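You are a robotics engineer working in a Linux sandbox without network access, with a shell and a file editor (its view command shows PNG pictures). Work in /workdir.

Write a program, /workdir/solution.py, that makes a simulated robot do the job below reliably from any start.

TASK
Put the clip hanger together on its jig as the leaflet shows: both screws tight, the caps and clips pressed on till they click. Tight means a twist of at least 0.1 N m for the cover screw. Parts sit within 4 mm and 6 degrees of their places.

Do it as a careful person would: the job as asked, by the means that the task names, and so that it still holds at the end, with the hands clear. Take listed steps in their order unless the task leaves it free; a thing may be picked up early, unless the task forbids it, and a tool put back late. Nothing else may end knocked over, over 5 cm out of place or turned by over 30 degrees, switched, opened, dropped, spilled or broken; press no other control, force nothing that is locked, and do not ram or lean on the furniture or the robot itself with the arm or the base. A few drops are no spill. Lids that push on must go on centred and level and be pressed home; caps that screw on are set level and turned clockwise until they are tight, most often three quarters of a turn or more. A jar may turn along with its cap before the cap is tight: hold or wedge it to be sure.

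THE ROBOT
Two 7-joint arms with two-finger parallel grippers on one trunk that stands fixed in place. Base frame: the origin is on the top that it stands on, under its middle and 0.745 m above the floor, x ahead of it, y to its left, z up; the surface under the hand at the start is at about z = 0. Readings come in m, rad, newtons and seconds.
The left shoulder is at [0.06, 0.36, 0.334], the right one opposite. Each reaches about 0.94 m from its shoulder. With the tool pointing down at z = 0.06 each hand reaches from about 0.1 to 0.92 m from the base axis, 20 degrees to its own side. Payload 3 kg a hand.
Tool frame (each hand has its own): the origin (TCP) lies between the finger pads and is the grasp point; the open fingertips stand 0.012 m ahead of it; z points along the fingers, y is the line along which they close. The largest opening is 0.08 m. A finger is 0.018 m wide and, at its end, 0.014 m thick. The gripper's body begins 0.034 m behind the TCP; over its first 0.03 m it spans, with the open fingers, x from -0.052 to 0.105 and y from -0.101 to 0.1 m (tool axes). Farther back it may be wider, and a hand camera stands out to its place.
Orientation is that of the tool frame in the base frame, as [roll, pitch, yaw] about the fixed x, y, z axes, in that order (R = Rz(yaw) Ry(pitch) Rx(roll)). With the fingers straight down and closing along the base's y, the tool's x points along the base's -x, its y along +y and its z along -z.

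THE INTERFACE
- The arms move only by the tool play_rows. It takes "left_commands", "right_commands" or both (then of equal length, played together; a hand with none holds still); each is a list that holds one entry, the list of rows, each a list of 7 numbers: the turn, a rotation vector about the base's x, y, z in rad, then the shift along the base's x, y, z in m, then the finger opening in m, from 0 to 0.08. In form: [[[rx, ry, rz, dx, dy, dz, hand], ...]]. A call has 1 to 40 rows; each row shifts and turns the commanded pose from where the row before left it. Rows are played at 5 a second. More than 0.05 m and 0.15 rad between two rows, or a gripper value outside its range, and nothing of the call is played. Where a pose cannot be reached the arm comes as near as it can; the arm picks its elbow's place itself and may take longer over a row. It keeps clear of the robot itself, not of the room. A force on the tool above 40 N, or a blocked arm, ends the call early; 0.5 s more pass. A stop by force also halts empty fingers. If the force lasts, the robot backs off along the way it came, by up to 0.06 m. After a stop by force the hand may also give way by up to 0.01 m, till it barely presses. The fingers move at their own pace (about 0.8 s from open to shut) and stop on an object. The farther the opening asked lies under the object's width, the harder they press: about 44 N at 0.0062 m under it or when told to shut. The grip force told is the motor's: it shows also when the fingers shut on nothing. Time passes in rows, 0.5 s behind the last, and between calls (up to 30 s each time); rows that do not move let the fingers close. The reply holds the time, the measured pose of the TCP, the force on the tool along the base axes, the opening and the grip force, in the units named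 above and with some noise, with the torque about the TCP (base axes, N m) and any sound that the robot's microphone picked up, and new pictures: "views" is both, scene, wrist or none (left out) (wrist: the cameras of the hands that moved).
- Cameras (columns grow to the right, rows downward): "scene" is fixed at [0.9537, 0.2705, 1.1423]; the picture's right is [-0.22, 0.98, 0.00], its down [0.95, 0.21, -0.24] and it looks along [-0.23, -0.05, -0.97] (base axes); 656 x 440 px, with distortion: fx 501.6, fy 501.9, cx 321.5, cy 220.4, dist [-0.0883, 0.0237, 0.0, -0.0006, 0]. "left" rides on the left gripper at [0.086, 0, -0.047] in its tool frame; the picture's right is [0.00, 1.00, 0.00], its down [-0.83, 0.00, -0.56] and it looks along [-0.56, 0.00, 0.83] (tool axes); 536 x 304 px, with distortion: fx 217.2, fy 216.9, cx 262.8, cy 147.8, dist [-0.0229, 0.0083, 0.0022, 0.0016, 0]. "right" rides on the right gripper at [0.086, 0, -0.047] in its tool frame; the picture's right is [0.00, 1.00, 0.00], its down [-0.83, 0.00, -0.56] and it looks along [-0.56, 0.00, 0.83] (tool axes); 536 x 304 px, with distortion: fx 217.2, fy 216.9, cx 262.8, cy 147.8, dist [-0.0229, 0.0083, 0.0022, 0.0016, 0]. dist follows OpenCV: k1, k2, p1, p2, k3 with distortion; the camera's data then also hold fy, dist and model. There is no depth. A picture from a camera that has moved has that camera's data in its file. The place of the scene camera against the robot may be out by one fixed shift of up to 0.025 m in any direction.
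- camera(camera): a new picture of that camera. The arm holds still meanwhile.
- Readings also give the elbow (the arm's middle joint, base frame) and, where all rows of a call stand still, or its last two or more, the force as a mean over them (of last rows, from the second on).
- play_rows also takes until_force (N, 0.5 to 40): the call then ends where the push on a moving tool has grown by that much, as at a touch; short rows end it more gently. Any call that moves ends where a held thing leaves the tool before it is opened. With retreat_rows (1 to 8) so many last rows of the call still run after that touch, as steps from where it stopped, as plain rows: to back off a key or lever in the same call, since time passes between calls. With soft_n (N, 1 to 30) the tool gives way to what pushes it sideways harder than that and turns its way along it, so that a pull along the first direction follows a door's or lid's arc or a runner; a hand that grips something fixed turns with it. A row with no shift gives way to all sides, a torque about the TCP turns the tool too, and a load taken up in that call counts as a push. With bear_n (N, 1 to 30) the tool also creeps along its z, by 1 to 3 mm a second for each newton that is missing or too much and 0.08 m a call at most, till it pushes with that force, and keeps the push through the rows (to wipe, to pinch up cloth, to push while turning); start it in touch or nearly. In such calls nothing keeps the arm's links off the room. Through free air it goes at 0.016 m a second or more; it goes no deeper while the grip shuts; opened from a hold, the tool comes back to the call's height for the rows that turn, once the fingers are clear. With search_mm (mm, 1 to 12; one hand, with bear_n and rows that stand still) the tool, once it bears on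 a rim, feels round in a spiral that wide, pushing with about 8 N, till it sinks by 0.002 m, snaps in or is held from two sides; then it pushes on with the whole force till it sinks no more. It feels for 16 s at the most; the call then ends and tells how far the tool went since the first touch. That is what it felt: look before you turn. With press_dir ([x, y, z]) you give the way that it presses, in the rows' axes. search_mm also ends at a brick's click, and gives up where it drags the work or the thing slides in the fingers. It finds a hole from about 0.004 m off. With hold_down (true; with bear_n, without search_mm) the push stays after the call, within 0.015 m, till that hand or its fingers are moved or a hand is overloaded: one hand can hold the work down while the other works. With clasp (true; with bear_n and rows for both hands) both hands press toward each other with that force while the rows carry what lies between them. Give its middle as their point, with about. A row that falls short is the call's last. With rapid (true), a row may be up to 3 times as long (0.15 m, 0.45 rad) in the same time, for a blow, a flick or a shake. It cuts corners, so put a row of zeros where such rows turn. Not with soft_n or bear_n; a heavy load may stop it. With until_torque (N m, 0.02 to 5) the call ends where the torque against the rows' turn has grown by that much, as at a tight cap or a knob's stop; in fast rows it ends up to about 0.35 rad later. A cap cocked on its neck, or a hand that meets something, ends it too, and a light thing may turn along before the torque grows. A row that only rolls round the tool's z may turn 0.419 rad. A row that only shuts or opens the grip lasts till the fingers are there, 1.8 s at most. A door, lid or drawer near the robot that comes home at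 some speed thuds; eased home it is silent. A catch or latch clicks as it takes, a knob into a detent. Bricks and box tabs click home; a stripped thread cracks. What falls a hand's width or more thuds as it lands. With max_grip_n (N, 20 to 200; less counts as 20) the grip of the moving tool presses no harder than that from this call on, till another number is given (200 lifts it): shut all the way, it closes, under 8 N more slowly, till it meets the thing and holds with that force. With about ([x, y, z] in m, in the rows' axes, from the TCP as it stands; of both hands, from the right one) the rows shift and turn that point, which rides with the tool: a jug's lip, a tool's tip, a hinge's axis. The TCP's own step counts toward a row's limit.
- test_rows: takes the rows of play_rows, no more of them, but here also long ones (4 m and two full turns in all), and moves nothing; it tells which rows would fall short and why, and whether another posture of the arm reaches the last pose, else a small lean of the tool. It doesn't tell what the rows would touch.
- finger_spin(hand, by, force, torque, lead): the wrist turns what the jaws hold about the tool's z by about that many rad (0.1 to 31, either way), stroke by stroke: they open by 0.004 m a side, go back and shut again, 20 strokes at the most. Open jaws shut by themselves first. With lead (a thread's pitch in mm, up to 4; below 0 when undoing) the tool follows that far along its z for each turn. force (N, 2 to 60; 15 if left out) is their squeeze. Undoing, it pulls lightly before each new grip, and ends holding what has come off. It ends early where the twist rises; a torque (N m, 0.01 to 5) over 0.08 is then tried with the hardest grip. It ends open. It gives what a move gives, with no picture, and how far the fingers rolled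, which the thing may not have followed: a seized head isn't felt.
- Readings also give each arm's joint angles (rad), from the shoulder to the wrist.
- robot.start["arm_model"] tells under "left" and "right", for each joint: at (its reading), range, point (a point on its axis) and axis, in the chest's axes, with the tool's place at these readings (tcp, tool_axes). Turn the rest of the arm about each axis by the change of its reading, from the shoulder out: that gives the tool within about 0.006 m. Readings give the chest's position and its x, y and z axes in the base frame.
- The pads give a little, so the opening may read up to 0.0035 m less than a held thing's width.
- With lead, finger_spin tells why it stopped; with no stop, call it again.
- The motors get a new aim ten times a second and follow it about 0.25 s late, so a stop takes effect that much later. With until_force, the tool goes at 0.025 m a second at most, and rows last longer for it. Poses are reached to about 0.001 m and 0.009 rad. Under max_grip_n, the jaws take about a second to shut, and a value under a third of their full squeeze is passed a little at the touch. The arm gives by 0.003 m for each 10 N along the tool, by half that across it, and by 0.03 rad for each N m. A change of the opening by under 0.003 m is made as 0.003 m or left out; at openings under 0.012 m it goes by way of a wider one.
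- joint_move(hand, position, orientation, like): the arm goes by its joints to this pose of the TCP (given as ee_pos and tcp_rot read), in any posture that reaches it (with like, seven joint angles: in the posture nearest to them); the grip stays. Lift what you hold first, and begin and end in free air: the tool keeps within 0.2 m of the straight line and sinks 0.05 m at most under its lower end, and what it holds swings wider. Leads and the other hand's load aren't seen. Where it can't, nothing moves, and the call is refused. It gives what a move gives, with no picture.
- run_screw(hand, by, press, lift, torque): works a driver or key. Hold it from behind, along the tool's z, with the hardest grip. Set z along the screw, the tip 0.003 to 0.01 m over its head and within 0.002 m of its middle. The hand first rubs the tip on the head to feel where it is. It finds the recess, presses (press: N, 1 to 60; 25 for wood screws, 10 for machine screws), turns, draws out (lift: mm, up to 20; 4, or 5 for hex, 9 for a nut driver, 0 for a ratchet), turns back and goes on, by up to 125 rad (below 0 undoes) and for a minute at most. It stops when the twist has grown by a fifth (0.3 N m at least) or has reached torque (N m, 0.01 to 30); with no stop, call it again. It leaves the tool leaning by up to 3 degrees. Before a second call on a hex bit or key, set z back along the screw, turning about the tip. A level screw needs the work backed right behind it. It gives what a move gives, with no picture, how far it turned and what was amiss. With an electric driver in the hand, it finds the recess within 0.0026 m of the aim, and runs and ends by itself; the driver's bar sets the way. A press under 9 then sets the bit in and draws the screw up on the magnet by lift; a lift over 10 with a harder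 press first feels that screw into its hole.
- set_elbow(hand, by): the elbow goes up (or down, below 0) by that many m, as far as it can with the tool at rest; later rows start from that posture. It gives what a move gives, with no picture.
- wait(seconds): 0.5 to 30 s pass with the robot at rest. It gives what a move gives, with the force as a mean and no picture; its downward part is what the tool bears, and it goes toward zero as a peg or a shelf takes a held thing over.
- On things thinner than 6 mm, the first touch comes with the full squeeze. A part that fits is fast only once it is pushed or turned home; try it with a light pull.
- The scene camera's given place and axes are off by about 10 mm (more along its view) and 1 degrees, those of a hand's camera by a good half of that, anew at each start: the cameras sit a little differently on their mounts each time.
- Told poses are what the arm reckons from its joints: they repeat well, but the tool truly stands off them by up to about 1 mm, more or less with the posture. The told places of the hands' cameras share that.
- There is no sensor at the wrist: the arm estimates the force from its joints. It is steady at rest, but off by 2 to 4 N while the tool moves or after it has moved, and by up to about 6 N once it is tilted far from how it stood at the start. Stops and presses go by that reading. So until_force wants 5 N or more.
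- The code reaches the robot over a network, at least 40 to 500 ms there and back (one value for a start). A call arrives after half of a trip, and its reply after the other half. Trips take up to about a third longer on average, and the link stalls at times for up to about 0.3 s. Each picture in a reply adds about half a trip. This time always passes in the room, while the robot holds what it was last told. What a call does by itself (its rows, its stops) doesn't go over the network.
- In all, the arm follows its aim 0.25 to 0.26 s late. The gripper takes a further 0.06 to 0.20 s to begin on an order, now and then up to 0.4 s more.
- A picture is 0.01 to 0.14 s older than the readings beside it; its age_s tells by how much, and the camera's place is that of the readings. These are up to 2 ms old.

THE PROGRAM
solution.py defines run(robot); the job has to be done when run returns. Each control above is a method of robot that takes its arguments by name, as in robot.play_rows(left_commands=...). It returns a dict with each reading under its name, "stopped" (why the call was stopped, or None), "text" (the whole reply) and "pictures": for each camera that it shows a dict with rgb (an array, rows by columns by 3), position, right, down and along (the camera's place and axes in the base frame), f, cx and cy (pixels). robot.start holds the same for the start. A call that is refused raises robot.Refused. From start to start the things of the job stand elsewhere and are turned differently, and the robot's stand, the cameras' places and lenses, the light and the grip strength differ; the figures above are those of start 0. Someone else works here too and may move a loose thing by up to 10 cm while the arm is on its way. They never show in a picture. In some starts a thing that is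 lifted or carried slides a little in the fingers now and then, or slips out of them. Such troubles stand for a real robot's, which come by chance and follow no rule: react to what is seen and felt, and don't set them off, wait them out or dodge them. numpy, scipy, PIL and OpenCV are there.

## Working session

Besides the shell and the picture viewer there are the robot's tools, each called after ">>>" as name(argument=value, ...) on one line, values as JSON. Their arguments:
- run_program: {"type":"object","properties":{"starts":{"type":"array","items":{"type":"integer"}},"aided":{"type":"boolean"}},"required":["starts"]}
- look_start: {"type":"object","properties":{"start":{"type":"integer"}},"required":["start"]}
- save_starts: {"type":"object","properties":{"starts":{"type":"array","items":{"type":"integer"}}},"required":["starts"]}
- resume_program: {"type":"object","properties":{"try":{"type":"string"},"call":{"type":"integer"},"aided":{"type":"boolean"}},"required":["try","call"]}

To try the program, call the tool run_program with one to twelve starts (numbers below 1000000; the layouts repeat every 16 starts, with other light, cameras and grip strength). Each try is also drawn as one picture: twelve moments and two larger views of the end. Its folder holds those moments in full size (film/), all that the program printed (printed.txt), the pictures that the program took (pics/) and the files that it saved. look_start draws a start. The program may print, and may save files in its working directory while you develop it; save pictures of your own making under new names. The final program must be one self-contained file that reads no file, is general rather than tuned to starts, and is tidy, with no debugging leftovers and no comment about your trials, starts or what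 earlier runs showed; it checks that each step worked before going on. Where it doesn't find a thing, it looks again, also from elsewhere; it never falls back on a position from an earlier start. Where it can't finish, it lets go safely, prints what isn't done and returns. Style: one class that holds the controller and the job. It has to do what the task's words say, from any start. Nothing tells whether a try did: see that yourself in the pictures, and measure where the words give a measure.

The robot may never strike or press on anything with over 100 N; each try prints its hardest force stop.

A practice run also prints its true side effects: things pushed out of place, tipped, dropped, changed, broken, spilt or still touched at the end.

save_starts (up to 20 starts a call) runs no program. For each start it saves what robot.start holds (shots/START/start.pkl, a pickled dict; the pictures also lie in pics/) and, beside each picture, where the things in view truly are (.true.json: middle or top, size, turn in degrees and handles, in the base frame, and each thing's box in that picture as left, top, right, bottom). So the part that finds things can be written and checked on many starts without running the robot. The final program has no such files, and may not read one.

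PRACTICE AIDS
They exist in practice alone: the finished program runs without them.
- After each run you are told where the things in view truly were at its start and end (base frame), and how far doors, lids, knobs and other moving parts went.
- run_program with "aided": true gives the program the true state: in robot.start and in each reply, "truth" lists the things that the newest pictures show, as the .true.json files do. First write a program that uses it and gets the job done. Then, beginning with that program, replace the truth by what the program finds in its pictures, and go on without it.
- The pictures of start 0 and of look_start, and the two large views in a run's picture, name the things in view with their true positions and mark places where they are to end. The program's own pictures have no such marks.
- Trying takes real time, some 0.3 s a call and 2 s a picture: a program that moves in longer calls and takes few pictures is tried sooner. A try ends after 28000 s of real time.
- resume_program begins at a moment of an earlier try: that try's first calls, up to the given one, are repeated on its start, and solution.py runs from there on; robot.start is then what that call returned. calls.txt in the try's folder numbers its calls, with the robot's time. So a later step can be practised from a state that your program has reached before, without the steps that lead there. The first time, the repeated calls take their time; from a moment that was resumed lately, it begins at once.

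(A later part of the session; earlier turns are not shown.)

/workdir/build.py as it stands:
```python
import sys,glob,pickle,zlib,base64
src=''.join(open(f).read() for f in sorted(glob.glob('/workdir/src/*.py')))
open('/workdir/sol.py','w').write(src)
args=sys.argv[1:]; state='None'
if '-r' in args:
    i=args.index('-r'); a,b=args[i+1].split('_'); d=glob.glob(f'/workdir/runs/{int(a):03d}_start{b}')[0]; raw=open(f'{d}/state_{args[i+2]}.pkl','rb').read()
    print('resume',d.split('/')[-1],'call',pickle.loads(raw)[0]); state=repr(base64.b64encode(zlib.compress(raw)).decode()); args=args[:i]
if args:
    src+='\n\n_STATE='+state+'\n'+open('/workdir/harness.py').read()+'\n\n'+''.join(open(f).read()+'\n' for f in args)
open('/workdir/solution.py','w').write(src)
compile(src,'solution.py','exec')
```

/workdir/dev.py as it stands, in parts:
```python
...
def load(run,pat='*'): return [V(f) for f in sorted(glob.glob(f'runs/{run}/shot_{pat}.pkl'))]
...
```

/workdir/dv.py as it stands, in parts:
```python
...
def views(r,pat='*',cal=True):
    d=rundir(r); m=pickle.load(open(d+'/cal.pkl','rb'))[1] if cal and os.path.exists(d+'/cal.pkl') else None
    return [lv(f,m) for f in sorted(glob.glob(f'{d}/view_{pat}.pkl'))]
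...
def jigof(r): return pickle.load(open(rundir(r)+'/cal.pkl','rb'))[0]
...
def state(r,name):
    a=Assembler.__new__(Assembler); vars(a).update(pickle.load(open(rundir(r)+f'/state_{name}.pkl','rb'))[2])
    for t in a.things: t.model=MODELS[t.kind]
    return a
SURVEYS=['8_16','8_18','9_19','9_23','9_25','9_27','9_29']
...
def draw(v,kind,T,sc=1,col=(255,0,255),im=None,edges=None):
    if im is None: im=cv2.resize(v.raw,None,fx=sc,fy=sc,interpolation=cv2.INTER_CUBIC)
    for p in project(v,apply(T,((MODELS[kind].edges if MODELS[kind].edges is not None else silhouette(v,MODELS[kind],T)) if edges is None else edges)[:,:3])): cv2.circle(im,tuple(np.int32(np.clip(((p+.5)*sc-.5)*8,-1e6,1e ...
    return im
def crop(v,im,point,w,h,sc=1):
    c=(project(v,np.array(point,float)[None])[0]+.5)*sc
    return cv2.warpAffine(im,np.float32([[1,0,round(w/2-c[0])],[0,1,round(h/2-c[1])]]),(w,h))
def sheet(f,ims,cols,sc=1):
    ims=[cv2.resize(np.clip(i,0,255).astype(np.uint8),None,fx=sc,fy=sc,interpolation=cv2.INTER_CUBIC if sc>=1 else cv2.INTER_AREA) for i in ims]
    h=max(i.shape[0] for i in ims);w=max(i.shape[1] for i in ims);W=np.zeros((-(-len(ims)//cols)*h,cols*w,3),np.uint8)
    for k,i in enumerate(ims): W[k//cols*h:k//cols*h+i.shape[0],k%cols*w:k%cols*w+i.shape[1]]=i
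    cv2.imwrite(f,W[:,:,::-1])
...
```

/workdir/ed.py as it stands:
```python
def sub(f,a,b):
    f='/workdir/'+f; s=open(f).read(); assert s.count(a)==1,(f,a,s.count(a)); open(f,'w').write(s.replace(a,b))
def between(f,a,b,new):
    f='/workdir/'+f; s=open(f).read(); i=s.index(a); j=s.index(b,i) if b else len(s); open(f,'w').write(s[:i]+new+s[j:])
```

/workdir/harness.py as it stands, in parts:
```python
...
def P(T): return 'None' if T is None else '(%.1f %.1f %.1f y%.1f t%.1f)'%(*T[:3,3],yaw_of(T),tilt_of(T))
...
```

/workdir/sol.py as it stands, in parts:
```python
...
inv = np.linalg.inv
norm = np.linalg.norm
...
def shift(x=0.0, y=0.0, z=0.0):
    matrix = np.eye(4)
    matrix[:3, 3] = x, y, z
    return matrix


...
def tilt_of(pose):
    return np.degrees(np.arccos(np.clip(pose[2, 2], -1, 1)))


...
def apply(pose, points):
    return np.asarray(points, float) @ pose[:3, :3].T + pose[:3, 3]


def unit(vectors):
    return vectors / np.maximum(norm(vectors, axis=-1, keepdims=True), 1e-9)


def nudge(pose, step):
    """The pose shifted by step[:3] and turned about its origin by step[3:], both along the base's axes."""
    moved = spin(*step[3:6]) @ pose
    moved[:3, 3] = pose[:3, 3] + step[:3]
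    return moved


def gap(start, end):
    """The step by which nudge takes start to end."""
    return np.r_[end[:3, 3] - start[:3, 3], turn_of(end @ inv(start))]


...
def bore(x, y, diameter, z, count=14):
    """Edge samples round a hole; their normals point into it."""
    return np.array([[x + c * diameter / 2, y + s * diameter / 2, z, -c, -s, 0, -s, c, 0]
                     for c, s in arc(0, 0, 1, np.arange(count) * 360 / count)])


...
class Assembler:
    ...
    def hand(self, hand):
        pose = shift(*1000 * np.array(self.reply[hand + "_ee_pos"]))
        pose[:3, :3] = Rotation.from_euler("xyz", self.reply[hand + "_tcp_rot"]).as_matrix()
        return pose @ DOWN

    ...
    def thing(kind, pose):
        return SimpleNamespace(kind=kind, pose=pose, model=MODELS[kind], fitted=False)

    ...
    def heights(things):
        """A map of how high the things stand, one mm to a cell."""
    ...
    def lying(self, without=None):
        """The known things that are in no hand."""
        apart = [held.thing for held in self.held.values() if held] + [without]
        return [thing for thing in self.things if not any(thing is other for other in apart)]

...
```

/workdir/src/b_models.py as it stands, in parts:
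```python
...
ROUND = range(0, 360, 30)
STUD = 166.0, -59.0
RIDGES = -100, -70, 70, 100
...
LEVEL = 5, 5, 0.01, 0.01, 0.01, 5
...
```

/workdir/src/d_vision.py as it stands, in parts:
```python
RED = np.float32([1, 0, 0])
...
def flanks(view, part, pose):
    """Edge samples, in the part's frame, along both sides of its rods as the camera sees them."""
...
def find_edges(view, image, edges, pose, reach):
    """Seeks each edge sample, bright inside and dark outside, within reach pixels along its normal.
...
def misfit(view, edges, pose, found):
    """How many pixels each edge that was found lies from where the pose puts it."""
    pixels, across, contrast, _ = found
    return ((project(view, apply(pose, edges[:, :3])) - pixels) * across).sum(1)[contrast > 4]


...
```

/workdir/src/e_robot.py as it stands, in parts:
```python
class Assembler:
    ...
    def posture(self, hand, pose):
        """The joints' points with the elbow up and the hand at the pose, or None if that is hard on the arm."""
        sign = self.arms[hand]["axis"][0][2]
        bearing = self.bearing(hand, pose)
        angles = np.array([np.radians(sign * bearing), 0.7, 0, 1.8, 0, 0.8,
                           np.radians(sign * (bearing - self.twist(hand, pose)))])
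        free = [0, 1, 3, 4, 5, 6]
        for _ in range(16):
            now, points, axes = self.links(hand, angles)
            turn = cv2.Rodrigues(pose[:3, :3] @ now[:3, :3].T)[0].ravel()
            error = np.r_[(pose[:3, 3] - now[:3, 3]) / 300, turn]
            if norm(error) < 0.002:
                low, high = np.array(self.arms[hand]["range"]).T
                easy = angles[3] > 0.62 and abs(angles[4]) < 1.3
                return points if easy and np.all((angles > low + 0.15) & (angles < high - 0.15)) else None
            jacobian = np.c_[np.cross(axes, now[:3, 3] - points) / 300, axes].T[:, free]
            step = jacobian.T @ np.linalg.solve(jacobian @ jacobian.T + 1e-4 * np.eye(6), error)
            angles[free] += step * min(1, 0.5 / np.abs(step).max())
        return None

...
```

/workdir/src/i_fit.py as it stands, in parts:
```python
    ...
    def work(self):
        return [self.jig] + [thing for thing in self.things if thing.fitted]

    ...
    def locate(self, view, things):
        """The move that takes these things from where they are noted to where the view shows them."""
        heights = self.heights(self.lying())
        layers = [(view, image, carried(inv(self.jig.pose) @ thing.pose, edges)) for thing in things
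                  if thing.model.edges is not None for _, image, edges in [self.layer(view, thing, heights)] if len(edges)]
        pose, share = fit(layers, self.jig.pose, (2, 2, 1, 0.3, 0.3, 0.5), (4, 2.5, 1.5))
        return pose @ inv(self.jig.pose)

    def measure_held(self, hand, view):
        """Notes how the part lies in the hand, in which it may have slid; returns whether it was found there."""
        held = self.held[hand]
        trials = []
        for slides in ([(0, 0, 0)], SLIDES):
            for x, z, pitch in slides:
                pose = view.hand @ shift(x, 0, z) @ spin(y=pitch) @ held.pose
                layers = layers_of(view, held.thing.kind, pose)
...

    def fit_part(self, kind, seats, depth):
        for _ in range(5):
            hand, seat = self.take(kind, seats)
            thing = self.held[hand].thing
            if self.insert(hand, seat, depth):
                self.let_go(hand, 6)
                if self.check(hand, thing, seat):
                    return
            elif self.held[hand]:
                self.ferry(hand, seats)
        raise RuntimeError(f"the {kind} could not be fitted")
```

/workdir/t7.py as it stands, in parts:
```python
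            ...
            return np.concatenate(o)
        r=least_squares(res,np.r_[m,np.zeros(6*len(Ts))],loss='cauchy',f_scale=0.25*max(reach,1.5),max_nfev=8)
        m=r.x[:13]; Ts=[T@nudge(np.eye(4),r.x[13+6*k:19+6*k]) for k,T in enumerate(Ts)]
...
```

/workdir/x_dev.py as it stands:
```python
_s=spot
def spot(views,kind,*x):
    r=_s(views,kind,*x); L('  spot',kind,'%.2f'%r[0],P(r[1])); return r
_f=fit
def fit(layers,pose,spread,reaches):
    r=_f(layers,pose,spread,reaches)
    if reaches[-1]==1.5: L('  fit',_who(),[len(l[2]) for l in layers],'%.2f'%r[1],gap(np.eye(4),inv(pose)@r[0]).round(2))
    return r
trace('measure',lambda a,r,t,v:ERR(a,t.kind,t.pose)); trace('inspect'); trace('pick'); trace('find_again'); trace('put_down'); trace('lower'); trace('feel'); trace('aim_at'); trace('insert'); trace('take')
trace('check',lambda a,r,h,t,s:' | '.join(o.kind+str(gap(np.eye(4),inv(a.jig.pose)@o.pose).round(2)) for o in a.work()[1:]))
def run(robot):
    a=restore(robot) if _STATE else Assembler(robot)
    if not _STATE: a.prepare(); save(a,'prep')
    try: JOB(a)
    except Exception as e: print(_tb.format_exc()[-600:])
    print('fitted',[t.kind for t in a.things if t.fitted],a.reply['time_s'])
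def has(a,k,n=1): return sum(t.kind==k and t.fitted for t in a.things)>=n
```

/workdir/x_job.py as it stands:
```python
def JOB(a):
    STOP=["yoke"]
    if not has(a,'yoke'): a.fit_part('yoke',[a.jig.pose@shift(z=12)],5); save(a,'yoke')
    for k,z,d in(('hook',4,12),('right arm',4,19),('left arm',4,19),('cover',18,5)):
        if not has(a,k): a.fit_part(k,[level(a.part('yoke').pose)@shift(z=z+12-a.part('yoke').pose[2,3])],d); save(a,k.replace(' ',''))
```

```bash
cd /workdir && cat t6.py; python3 - <<'E'
import glob,json
for s in list(range(16)):
    f=f'/workdir/shots/{s}/pics/000_scene.true.json'
    d=json.load(open(f)); d=d['things'] if isinstance(d,dict) else d
    print(s,[(t['name'][:8],t['centre'][:2],t['yaw']) for t in d if 'jig' in t['name'] or 'leaf' in t['name']],end=' ')
E
grep -h -A0 'locate\|take yoke' runs/010_*/log.txt | head -0; python3 - <<'E'
from dv import *
for r in('10_0','10_2','10_6','10_9','10_11','10_13'): print(r,P(state(r,'prep').jig.pose))
for r in SURVEYS: print(r,P(jigof(r)))
E
```

```text
exec(open('dv.py').read())
import json
SEATS={'yoke':[shift(z=12)],'hook':[shift(z=16)],'left arm':[shift(z=16)],'right arm':[shift(z=16)],'cover':[shift(z=30)],'bar':[shift(0,-59,30)],'cap':[frame(-166,-59,42,y) for y in(0,90,180,270)],'clip':[shift(-85,-87,30)]}
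for n in range(16):
    class R: start=pickle.load(open(f'shots/{n}/start.pkl','rb'))
    a=Assembler(R); a.ceiling=0.; S={}
    for m in [n]+[q for q in range(100,140) if q%16==n]:
      for c in('scene','left','right'):
        for k,T,p,t in true_things(json.load(open(f'shots/{m}/pics/000_{c}.true.json'))):
            if k!='screw' and not any(k==kk and norm(p-np.array(pp))<15 for kk,pp in S): S[k,tuple(p)]=T
    J=frame(665,170,0,90) if n!=9 else frame(415,20,0,90)
    if n==9: S['leaflet',0]=frame(194,-58,0,88)@shift(0,-96); S['screwdriver',0]=shift(209,469)
    a.jig=TH('jig',J); a.things+=[a.jig]+[TH(k,shift(z=max(0,-T[2,3]) if k=='hook' else round(T[2,3]-.3)-T[2,3])@T) for (k,_),T in S.items()]
    o=[]; t0=time.time()
    for t in a.things:
        if t.kind in SEATS:
            p=a.plan(t,[J@s for s in SEATS[t.kind]])
            o.append(t.kind[:4]+(':NONE' if p is None else ':%s%s%.1f/%d'%(p.hand[0],'*' if p.seat is not None else '',p.hold.cost,tilt_of(p.hold.pose))))
    print(n,' '.join(o),round(time.time()-t0))
0 [('leaflet', [0.307, 0.21], 95.0)] 1 [('leaflet', [0.291, 0.108], 89.0)] 2 [('leaflet', [0.326, 0.165], 94.0)] 3 [('leaflet', [0.368, 0.149], 106.0)] 4 [('leaflet', [0.308, 0.056], 88.0)] 5 [('leaflet', [0.31, 0.223], 90.0)] 6 [('leaflet', [0.389, 0.185], 90.0)] 7 [('leaflet', [0.307, 0.201], 92.0)] 8 [('leaflet', [0.298, 0.218], 87.0)] 9 [] 10 [('leaflet', [0.304, 0.168], 90.0)] 11 [('leaflet', [0.302, 0.179], 95.0)] 12 [('leaflet', [0.319, 0.205], 87.0)] 13 [('leaflet', [0.305, 0.227], 93.0)] 14 [('leaflet', [0.311, 0.253], 84.0)] 15 [('leaflet', [0.313, 0.072], 87.0)] 10_0 (664.6 171.4 0.0 y90.0 t0.0)
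10_2 (665.6 169.6 0.0 y89.9 t0.0)
10_6 (665.3 169.5 0.0 y90.0 t0.0)
10_9 (415.0 19.6 0.0 y89.9 t0.0)
10_11 (664.3 170.6 0.0 y90.0 t0.0)
10_13 (665.4 170.6 0.0 y90.0 t0.0)
8_16 (665.9 169.9 0.0 y90.0 t0.0)
8_18 (664.6 169.9 0.0 y90.0 t0.0)
9_19 (665.0 171.0 0.0 y89.9 t0.0)
9_23 (664.5 170.2 0.0 y90.3 t0.0)
9_25 (416.2 20.4 0.0 y91.0 t0.0)
9_27 (664.2 170.4 0.0 y90.0 t0.0)
9_29 (665.7 170.7 0.0 y89.2 t0.0)
```

```bash
cd /workdir && python3 - <<'E'
from ed import *
sub('src/e_robot.py','''                low, high = np.array(self.arms[hand]["range"]).T
                easy = angles[3] > 0.62 and abs(angles[4]) < 1.3
                return points if easy and np.all((angles > low + 0.15) & (angles < high - 0.15)) else None''','''                low, high = np.array(self.arms[hand]["range"]).T
                easy = angles[3] > 0.62 and abs(angles[4]) < 1.3
                return points if easy and np.all(np.minimum(angles - low, high - angles) > JOINT_MARGINS) else None''')
sub('src/b_models.py','PARKS = ','JOINT_MARGINS = [0.15] * 6 + [0.03]\nPARKS = ')
E
python3 build.py x_dev.py x_job.py -r 17_0 rightarm;  grep -v -E 'spot|park|travel' runs/017_start0/log.txt | cut -c1-170 | sed -n '/^take right/,/STATE right/p'
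```

```text
resume 017_start0 call 159
take right arm [(664.7 170.9 16.0 y90.0 t0.0)] -> [left (664.7 170.9 16.0 y90.0 t0.0)] 
   #137 356s raiseelbow l set_elbow by=0.30 (666.7 425.7 16.3 y-158.3 t0.4) w35.7 F [-1.  0.  1.]  {'left hand out of reach, approached as far as the arm can': 'row 1'}
   #139 359s setfingers l   (666.4 373.0 44.9 y-141.9 t0.3) w43.5 F [-1.  0.  2.]  
   #140 360s letgo l   (666.3 372.8 74.6 y-141.9 t0.3) w43.5 F [-1. -0. -1.]  
insert left (664.7 170.9 16.0 y90.0 t0.0) 19 -> False 
   #142 368s inspect l  views=wrist (756.6 387.2 98.2 y-0.9 t20.0) w43.5 F [-1.  1.  0.]  
  fit refine [124] 0.97 [-0.15 -0.07 -1.27  0.72 -0.1  -0.02]
  fit refine [124] 0.97 [ 0.1  -0.44  0.   -0.   -0.    0.  ]
measure right arm(632.3 409.5 0.0 y24.7 t0.0) [v49] -> True err [-1.1  0.9 -0.5] yaw -0.3 tilt 0
inspect left right arm(632.3 409.5 0.0 y24.7 t0.0) -> [v49] 
   #144 376s pick l  views=wrist (664.6 423.0 61.1 y-155.2 t0.2) w49.5 F [-0.  0.  0.]  
  fit refine [124, 124] 0.97 [-0.14 -0.08  0.33  1.25  0.36 -0.01]
  fit refine [124, 124] 0.95 [-0.09 -0.31  0.    0.   -0.    0.12]
measure right arm(632.2 409.3 0.0 y24.8 t0.0) [v49 v50] -> True err [-1.2  0.9 -0.5] yaw -0.2 tilt 0
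   #145 377s pick l   (664.3 422.1 45.7 y-155.2 t0.2) w49.5 F [-1.  1.  1.]  
   #146 379s pick l  until_f=8 (664.5 422.6 14.8 y-155.2 t0.1) w49.5 F [-1. -1.  2.]  
   #147 381s setfingers l   (664.5 422.5 14.9 y-155.3 t0.1) w35.7 F [-1. -1.  2.]  
pick left right arm(632.2 409.3 0.0 y24.8 t0.0) {pose=(35.0 -1.0 16.0 y180.0 t0.0) width=36 opening=50 suits=True cost=0.57} [v49] -> True 
take right arm [(664.7 170.9 16.0 y90.0 t0.0)] -> [left (664.7 170.9 16.0 y90.0 t0.0)] 
   #149 385s aimat l  views=wrist (665.7 205.8 74.3 y-90.2 t0.1) w35.7 F [-0.  1. -0.]  
  fit measureheld [124] 0.65 [ 1.33 -0.86  0.42  0.58 -0.09  1.48]
  fit measureheld [124] 0.85 [ 0.19 -1.32  0.04  0.25  0.23  2.19]
  fit locate [163, 76, 44] 0.94 [ 0.15  0.03 -0.23 -0.07 -0.    0.05]
aim_at left (664.7 170.9 16.0 y90.0 t0.0) -> (665.5 205.7 30.7 y-92.1 t0.4) 
   #150 386s insert l   (664.8 205.9 55.1 y-92.2 t0.6) w35.7 F [-1. -0.  0.]  
   #151 387s aimat l  views=wrist (665.0 205.9 55.3 y-92.2 t0.6) w35.7 F [-2. -1.  0.]  
  fit measureheld [124] 0.91 [-0.08 -0.17  0.11  0.08  0.01 -0.06]
  fit measureheld [124] 0.81 [ 3.87 -0.59  1.58  0.42 -0.96  0.57]
  fit locate [162, 75, 44] 0.93 [-0.22 -0.02 -0.26 -0.07  0.01 -0.02]
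aim_at left (664.7 170.9 16.0 y90.0 t0.0) -> (665.4 205.4 30.5 y-92.1 t0.5) 
   #152 389s settle l   (665.3 204.8 52.8 y-91.8 t0.8) w35.7 F [-1.  1.  0.]  
   #153 391s settle l   (664.9 205.3 51.6 y-92.2 t0.3) w35.7 F [-1. -0.  0.]  
   #154 396s lower l  until_f=7.00 (665.5 205.4 31.2 y-92.2 t0.3) w35.7 F [-0. -0.  2.] row 21 (left hand): TOUCH 
   #155 397s ease l   (665.4 205.4 31.7 y-92.2 t0.3) w35.7 F [-0. -0.  0.]  
lower left (665.4 205.4 30.5 y-92.1 t0.5) 4 -> 1.17 
insert left (664.7 170.9 16.0 y90.0 t0.0) 19 -> True 
   #156 398s setfingers l   (665.4 205.4 31.5 y-92.2 t0.3) w41.7 F [-0. -1.  1.]  
   #157 400s letgo l   (664.8 205.2 61.8 y-92.2 t0.3) w41.7 F [ 0. -1.  0.]  
   #159 405s check l  views=wrist (707.5 218.9 103.5 y-0.3 t19.7) w41.7 F [-1.  1. -1.]  
  fit locate [130] 0.92 [-0.31  0.07  0.2   0.02  0.1  -0.  ]
  fit check [61] 0.96 [-0.03  0.31 -0.    0.   -0.    0.09]
  fit check [110] 0.97 [-0.14  0.46  0.79 -0.09  0.11 -0.14]
  fit check [44] 0.95 [-0.14  0.17 -0.    0.   -0.    0.06]
check left right arm(664.2 170.7 16.8 y89.9 t0.1) (664.7 170.9 16.0 y90.0 t0.0) -> True yoke[-0.56  0.28 12.21  0.09  0.09  0.06] | right arm[-0.67  0.43 16.79 -0.09  0.1
STATE rightarm 159
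```

>>> resume_program(try="017_start0", call=159, aided=true)

```text
start 0: the program ran to its end; ended at 2252 s after 581 calls; force stops 0; side effects: none; picture: runs/018_start0/film.png
truly, at the start (base frame, m): pinned yoke middle [0.85, -0.16, 0.012], turned 89.0 degrees; brass hook middle [0.473, -0.292, 0.005], turned 87.0 degrees; left hanger arm middle [0.822, 0.209, 0.017], turned 59.0 degrees; right hanger arm middle [0.734, 0.422, 0.017], turned 21.0 degrees; yoke cover middle [0.585, -0.165, 0.021], turned 180.0 degrees; cranked trouser bar middle [0.671, 0.536, 0.008], turned 180.0 degrees; cover screw middle [0.725, -0.075, 0.004], turned -48.0 degrees; cover screw middle [0.707, -0.266, 0.012], turned 18.0 degrees; domed cap middle [0.462, -0.112, 0.008], turned -164.0 degrees; trouser clip middle [0.632, 0.637, 0.007], turned 163.0 degrees; domed cap middle [0.505, 0.186, 0.008], turned -133.0 degrees; trouser clip middle [0.475, 0.336, 0.007], turned -39.0 degrees; fittings board middle [0.667, -0.205, 0.009], turned 90.0 degrees; stubby screwdriver middle [0.501, 0.636, 0.052], turned -77.0 degrees; leaflet middle [0.307, 0.21, 0.133], turned 95.0 degrees; screwdriver stand middle [0.5, 0.638, 0.019], turned 106.0 degrees
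truly, at the end (base frame, m): pinned yoke middle [0.665, 0.169, 0.024], turned 90.0 degrees; brass hook middle [0.62, 0.169, 0.023], turned 90.0 degrees; left hanger arm middle [0.694, 0.073, 0.033], turned 91.0 degrees; right hanger arm middle [0.693, 0.266, 0.033], turned 90.0 degrees; yoke cover middle [0.585, -0.165, 0.021], turned 180.0 degrees; cranked trouser bar middle [0.671, 0.536, 0.008], turned 180.0 degrees; cover screw middle [0.725, -0.075, 0.004], turned -48.0 degrees; cover screw middle [0.707, -0.266, 0.012], turned 18.0 degrees; domed cap middle [0.462, -0.112, 0.008], turned -164.0 degrees; trouser clip middle [0.632, 0.637, 0.007], turned 163.0 degrees; domed cap middle [0.505, 0.186, 0.008], turned -133.0 degrees; trouser clip middle [0.475, 0.336, 0.007], turned -39.0 degrees; fittings board middle [0.667, -0.205, 0.009], turned 90.0 degrees; stubby screwdriver middle [0.501, 0.636, 0.052], turned -77.0 degrees; screwdriver stand middle [0.5, 0.638, 0.019], turned 106.0 degrees
rt('yoke').pose)@shift(z=z+12-a.part('yoke').pose[2,3])],d); save(a,k.replace(' ',''))
                     ~~~~~~~~~~^^^^^^^^^^^^^^^^^^^^^^^^^^^^^^^^^^^^^^^^^^^^^^^^^^^^^^^^^^^^^^^^^^^^^^^^^
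  File "solution.py", line 1372, in fit_part
    hand, seat = self.take(kind, seats)
                 ~~~~~~~~~^^^^^^^^^^^^^
  File "solution.py", line 1441, in w
    r=f(self,*x,**k); L(name,*(S(y) for y in x),'->',S(r),show(self,r,*x) if show else ''); return r
  File "solution.py", line 1260, in take
    raise RuntimeError(f"the {kind} could not be taken")
RuntimeError: the left arm could not be taken

fitted ['yoke', 'right arm', 'hook'] 2251.4
```

```bash
cd /workdir && grep -v -E 'spot|park|travel' runs/018_start0/log.txt | cut -c1-220 | sed -n '/^take left/,$p' | head -34; python3 - <<'E'
from dv import *
v=views('18_0','*check*')[0]
im=None
for k,T,f in v.things:
    if f: im=draw(v,k,T,3,im=im)
J=[T for k,T,f in v.things if k=='jig'][0]
im=draw(v,'left arm',J@shift(z=16),3,im=im,col=(0,255,255))
sheet('v/a.png',[im],1)
E
```

```text
take left arm [(664.4 170.8 16.0 y90.1 t0.0)] -> [left (664.4 170.8 16.0 y90.1 t0.0)] 
   #172 433s aimat l  views=wrist (665.3 137.5 75.2 y90.3 t0.1) w35.5 F [-1.  1.  0.]  
  fit measureheld [124] 0.94 [ 0.03 -1.88  0.78 -0.19 -0.24 -3.07]
  fit measureheld [124] 0.94 [ 0.01 -1.88  0.77 -0.16 -0.22 -3.07]
  fit locate [120, 60, 108, 44] 0.94 [ 0.14  0.08  0.04 -0.09 -0.13  0.06]
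aim_at left (664.4 170.8 16.0 y90.1 t0.0) -> (665.3 137.0 30.7 y93.2 t0.1) 
   #173 434s insert l   (666.1 137.4 55.8 y93.4 t0.1) w35.5 F [-1. -1.  1.]  
   #174 435s aimat l  views=wrist (665.9 137.5 55.2 y93.3 t0.0) w35.5 F [-1. -0.  1.]  
  fit measureheld [124] 0.94 [-0.07  0.14 -0.2  -0.15  0.03  0.06]
  fit measureheld [124] 0.94 [-0.05  0.14 -0.2  -0.17  0.03  0.06]
  fit locate [118, 60, 108, 44] 0.95 [-0.37  0.55 -0.17 -0.03  0.02 -0.05]
aim_at left (664.4 170.8 16.0 y90.1 t0.0) -> (665.0 136.6 30.8 y93.0 t0.4) 
   #175 437s settle l   (665.0 137.7 52.3 y93.4 t0.1) w35.5 F [-1. -1.  2.]  
   #176 439s settle l   (665.2 135.8 52.8 y92.6 t0.5) w35.5 F [-0. -0.  0.]  
   #177 444s lower l  until_f=7.00 (665.5 136.6 31.7 y92.7 t0.5) w35.5 F [-1.  1.  4.] row 21 (left hand): TOUCH 
   #178 445s ease l   (665.4 136.5 32.9 y92.8 t0.4) w35.5 F [ 0.  2. -0.]  
lower left (665.0 136.6 30.8 y93.0 t0.4) 4 -> 2.12 
   #179 452s feel l  bear_n=10.00 search_=3.00 (665.1 136.9 31.6 y92.7 t0.7) w35.5 F [-2.  1.  3.] row 2 (left hand): SANK {'the left tool went since the first touch': [-0.0004, 0.0002, -0.0002]}
feel left (665.0 136.6 30.8 y93.0 t0.4) -> 0.82 
insert left (664.4 170.8 16.0 y90.1 t0.0) 19 -> True 
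   #180 453s setfingers l   (665.2 136.9 31.6 y92.7 t0.7) w41.5 F [-0. -0.  0.]  
   #181 454s letgo l   (665.2 137.1 61.2 y92.7 t0.7) w41.5 F [-0.  1. -0.]  
   #182 455s raiseelbow l set_elbow by=0.30 (665.3 136.8 61.4 y92.7 t0.7) w41.5 F [-0. -1.  1.]  {'left hand out of reach, approached as far as the arm can': 'row 1'}
   #184 460s check l  views=wrist (707.6 123.9 103.8 y-0.0 t20.2) w41.5 F [-1.  2. -0.]  
  fit locate [94] 0.82 [-0.22  0.14 -0.    0.02 -0.04 -0.01]
  fit check [37] 0.97 [ 0.13  0.1  -0.   -0.    0.   -0.1 ]
  fit check [109] 0.93 [ 0.21  0.03  0.   -0.   -0.    0.16]
  fit check [110] 0.97 [-0.17  0.77  2.02 -0.09 -0.42  0.6 ]
  fit check [44] 0.95 [ 0.57  0.32 -0.    0.    0.    0.02]
check left left arm(663.6 170.7 18.0 y90.7 t0.4) (664.4 170.8 16.0 y90.1 t0.0) -> False yoke[-0.43  0.38 12.21  0.09  0.09 -0.04] | right arm[-0.46  0.46 16.79 -0.09  0.11 -0.01] | hook[-0.48  0.74 15.88  0.15 -0.01 -0.0
   #186 463s inspect l  views=wrist (718.1 67.1 114.4 y-17.3 t20.0) w41.5 F [-1.  2. -2.]  
inspect left left arm(663.6 170.7 18.0 y90.7 t0.4) -> [] 
   #188 467s findagain l  views=wrist (689.7 76.5 230.6 y-17.3 t20.0) w41.5 F [-1.  1. -1.]  
   #190 473s findagain l  views=wrist (691.3 71.6 231.0 y52.6 t20.2) w41.5 F [-1. -0. -1.]  
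```

View /workdir/v/a.png

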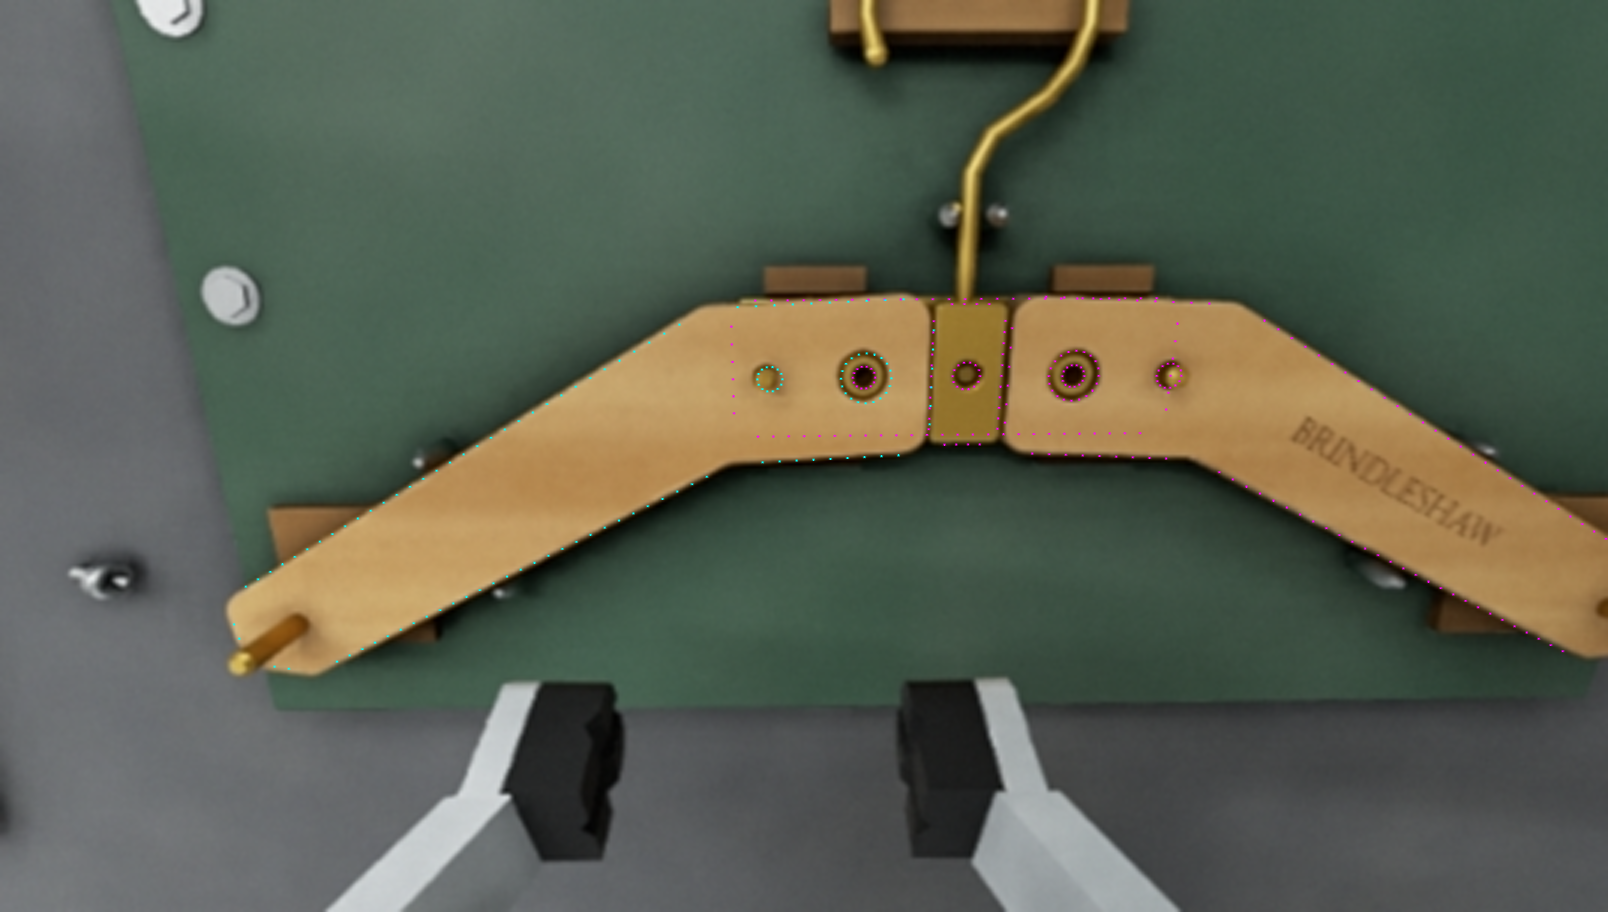

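```bash
cd /workdir && cat > t10.py <<'E'
from dv import *
np.set_printoptions(suppress=True,linewidth=150)
groups=[]
for r in('16_0','17_0','18_0'):
    vs=views(r,'*inspect*')+views(r,'*pick*'); vs.sort(key=lambda v:v.name); cnt={}
    for a,b in zip(vs,vs[1:]):
        if 'inspect' in a.name and 'pick' in b.name:
            c=[(norm(apply(T,(35 if k[0]=='r' else -35,0,0))[:2]-b.hand[:2,3]),k,T) for k,T,f in b.things if 'arm' in k]
            d,k,T=min(c,key=lambda x:x[0]); cnt[k]=cnt.get(k,0)+1
            if d<5 and cnt[k]<4 and T[2,3]<1: groups.append(([a,b],k,T,False))
for r,n in(('16_0',3),('17_0',1),('18_0',1)):
    v=views(r,'*aimat*')[n]; k,T=v.held['left']; groups.append(([v],k,v.hand@T,True))
print([(g[1],g[3]) for g in groups])
O=np.array([(9, -18), (55, -20), (165, -75), (182, -72), (184, -54), (60, 16), (9, 18)],float)
def build(m,k,v,T):
    s=1 if k[0]=='r' else -1; o=m[:14].reshape(7,2); E=[]
    for i in range(7):
        a,b=o[i],o[(i+1)%7]; n=max(2,int(norm(O[i]-O[(i+1)%7])/5)-1); t=unit(b-a); L=norm(b-a)
        E+=[[*(a+t*u),m[14],t[1],-t[0],0,*t,0] for u in np.linspace(5,L-5,n)]
    E=np.vstack([E,bore(24,0,m[15],m[14],20),bore(46,0,m[16],m[14])])*[s,1,1,s,1,1,s,1,1]
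    F=flanks(v,SimpleNamespace(rods=[((s*m[17],m[18],14),(s*m[17],m[18],32),m[19])]),T)
    return E,F
m=np.r_[O.ravel(),14,11.5,5.7,166,-59,3]; Ts=[g[2] for g in groups]; n=len(m)
for reach in(3,2,1.5):
    F=[[[find_edges(v,im,e,T,reach) for e,im in zip(build(m,g[1],v,T),(v.rgb@RED,v.rgb@np.float32([0,0,-1])))] for v in g[0]] for g,T in zip(groups,Ts)]
    def poses(x): return [T@nudge(np.eye(4),x[n+6*k:n+6+6*k]*([1]*6 if g[3] else [1,1,0,0,0,1])) for k,(g,T) in enumerate(zip(groups,Ts))]
    def res(x):
        return np.concatenate([misfit(v,e,T,f) for g,T,ff in zip(groups,poses(x),F) for v,fv in zip(g[0],ff) for e,f in zip(build(x[:n],g[1],v,T),fv)]+[0.01*x[n:]])
    r=least_squares(res,np.r_[m,np.zeros(6*len(Ts))],loss='cauchy',f_scale=0.4,max_nfev=6)
    m=r.x[:n]; Ts=poses(r.x)
    print(m.round(2),np.median(abs(r.fun)))
print([P(inv(g[0][0].hand)@T) for g,T in zip(groups,Ts) if g[3]])
ims=[]
for g,T in list(zip(groups,Ts))[::3][:4]:
    v=g[0][0]; ims.append(crop(v,draw(v,g[1],T,6,edges=np.vstack(build(m,g[1],v,T))),apply(T,((1 if g[1][0]=='r' else -1)*166,-59,18)),450,400,6))
sheet('v/a.png',ims,4)
E
time python3 t10.py
```

```text
[('right arm', False), ('right arm', False), ('right arm', False), ('right arm', False), ('right arm', False), ('left arm', False), ('left arm', False), ('left arm', False), ('left arm', False), ('right arm', True), ('right arm', True), ('left arm', True)]
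[  9.  -18.   55.  -20.  165.  -75.  182.  -72.  184.  -54.   60.   16.    9.   18.   14.   11.5   5.7 166.  -59.    3. ] 0.18316908553243116
[  9.  -18.   55.  -20.  165.  -75.  182.  -72.  184.  -54.   60.   16.    9.   18.   14.   11.5   5.7 166.  -59.    3. ] 0.1829337254166859
[  9.  -18.   55.  -20.  165.  -75.  182.  -72.  184.  -54.   60.   16.    9.   18.   14.   11.5   5.7 166.  -59.    3. ] 0.18075612187384793
['(36.3 0.7 -16.8 y-177.7 t0.3)', '(34.7 0.3 -14.8 y-177.8 t0.3)', '(34.0 -0.9 -14.6 y-3.1 t0.3)']
real	0m5.701s
user	0m5.829s
sys	0m0.382s
```

View /workdir/v/a.png

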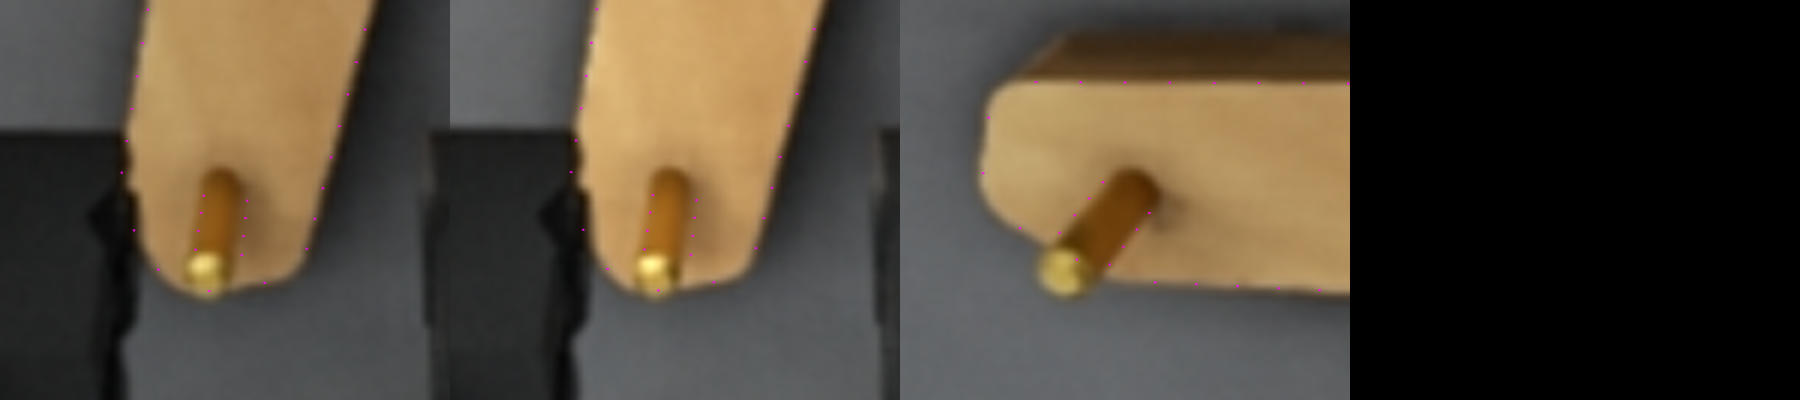

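```bash
cd /workdir && python3 - <<'E'
from ed import *
sub('t10.py','build(x[:n],g[1],v,T)','build(m+x[:n],g[1],v,T)')
sub('t10.py','np.r_[m,np.zeros(6*len(Ts))]','np.zeros(n+6*len(Ts))')
sub('t10.py','m=r.x[:n];','m=m+r.x[:n];')
sub('t10.py','[0.01*x[n:]]','[0.05*x]')
sub('t10.py','max_nfev=6','max_nfev=8')
E
time python3 t10.py
```

```text
[('right arm', False), ('right arm', False), ('right arm', False), ('right arm', False), ('right arm', False), ('left arm', False), ('left arm', False), ('left arm', False), ('left arm', False), ('right arm', True), ('right arm', True), ('left arm', True)]
[  9.03 -18.06  55.11 -20.02 165.   -75.04 182.11 -72.06 184.15 -53.92  60.04  16.13   9.14  17.97  14.05  11.54   5.75 165.83 -59.32   2.8 ] 0.15044804580363152
[  9.05 -18.06  55.3  -20.08 165.15 -74.98 182.45 -72.09 184.28 -53.84  60.01  16.14   9.15  17.93  14.02  11.56   5.77 166.09 -59.69   2.82] 0.14350216981658895
[  9.05 -18.05  55.3  -20.09 165.23 -75.02 182.43 -72.09 184.27 -53.86  60.02  16.14   9.16  17.93  14.02  11.56   5.77 166.1  -59.69   2.84] 0.1426297720215901
['(36.0 0.6 -16.6 y-177.7 t0.5)', '(34.9 0.4 -14.6 y-178.0 t0.5)', '(34.6 -0.8 -15.1 y-3.0 t0.8)']
real	0m26.395s
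user	0m27.996s
sys	0m0.306s
```

```bash
cd /workdir && python3 - <<'E'
from ed import *
sub('src/b_models.py','STUD = 166.0, -59.0','STUD = 166.0, -59.8')
between('src/i_fit.py','        heights = self.heights(self.lying())\n        for other','    def fit_part','''        heights = self.heights(self.lying())
        pose, share = fit([self.layer(view, thing, heights)], seat, (2, 2, 1, 1, 1, 2), (4, 2.5, 1.5))
        error = gap(seat, pose)
        if share < 0.6 or norm(error[:2]) > 3 or abs(error[2]) > 3 or tilt_of(pose) > 3:
            thing.pose, thing.fitted = pose, False
            return False
        for other in self.work()[1:]:
            layer = self.layer(view, other, heights)
            if len(layer[2]) > 12:
                other.pose, _ = fit([layer], other.pose, LEVEL, (4, 2.5, 1.5))
        return True

''')
E
python3 build.py x_dev.py x_job.py -r 17_0 rightarm
```

```text
resume 017_start0 call 159
```

>>> resume_program(try="017_start0", call=159, aided=true)

```text
start 0: the program ran to its end; ended at 618 s after 82 calls; force stops 0; side effects: none; picture: runs/019_start0/film.png
truly, at the start (base frame, m): pinned yoke middle [0.85, -0.16, 0.012], turned 89.0 degrees; brass hook middle [0.473, -0.292, 0.005], turned 87.0 degrees; left hanger arm middle [0.822, 0.209, 0.017], turned 59.0 degrees; right hanger arm middle [0.734, 0.422, 0.017], turned 21.0 degrees; yoke cover middle [0.585, -0.165, 0.021], turned 180.0 degrees; cranked trouser bar middle [0.671, 0.536, 0.008], turned 180.0 degrees; cover screw middle [0.725, -0.075, 0.004], turned -48.0 degrees; cover screw middle [0.707, -0.266, 0.012], turned 18.0 degrees; domed cap middle [0.462, -0.112, 0.008], turned -164.0 degrees; trouser clip middle [0.632,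 0.637, 0.007], turned 163.0 degrees; domed cap middle [0.505, 0.186, 0.008], turned -133.0 degrees; trouser clip middle [0.475, 0.336, 0.007], turned -39.0 degrees; fittings board middle [0.667, -0.205, 0.009], turned 90.0 degrees; stubby screwdriver middle [0.501, 0.636, 0.052], turned -77.0 degrees; leaflet middle [0.307, 0.21, 0.133], turned 95.0 degrees; screwdriver stand middle [0.5, 0.638, 0.019], turned 106.0 degrees
truly, at the end (base frame, m): pinned yoke middle [0.665, 0.17, 0.024], turned 90.0 degrees; brass hook middle [0.62, 0.169, 0.023], turned 90.0 degrees; left hanger arm middle [0.693, 0.073, 0.033], turned 90.0 degrees; right hanger arm middle [0.693, 0.266, 0.033], turned 90.0 degrees; yoke cover middle [0.635, 0.117, 0.027], turned -106.0 degrees; cranked trouser bar middle [0.671, 0.536, 0.008], turned 180.0 degrees; cover screw middle [0.725, -0.075, 0.004], turned -48.0 degrees; cover screw middle [0.707, -0.266, 0.012], turned 18.0 degrees; domed cap middle [0.462, -0.112, 0.008], turned -164.0 degrees; trouser clip middle [0.632, 0.637, 0.007], turned 163.0 degrees; domed cap middle [0.505, 0.186, 0.008], turned -133.0 degrees; trouser clip middle [0.475, 0.336, 0.007], turned -39.0 degrees; leaflet middle [0.307, 0.21, 0.133], turned 95.0 degrees; fittings board middle [0.667, -0.205, 0.009], turned 90.0 degrees
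.part('yoke').pose)@shift(z=z+12-a.part('yoke').pose[2,3])],d); save(a,k.replace(' ',''))
                     ~~~~~~~~~~^^^^^^^^^^^^^^^^^^^^^^^^^^^^^^^^^^^^^^^^^^^^^^^^^^^^^^^^^^^^^^^^^^^^^^^^^
  File "solution.py", line 1374, in fit_part
    hand, seat = self.take(kind, seats)
                 ~~~~~~~~~^^^^^^^^^^^^^
  File "solution.py", line 1443, in w
    r=f(self,*x,**k); L(name,*(S(y) for y in x),'->',S(r),show(self,r,*x) if show else ''); return r
  File "solution.py", line 1260, in take
    raise RuntimeError(f"the {kind} could not be taken")
RuntimeError: the cover could not be taken

fitted ['yoke', 'right arm', 'left arm', 'hook'] 617.8
```

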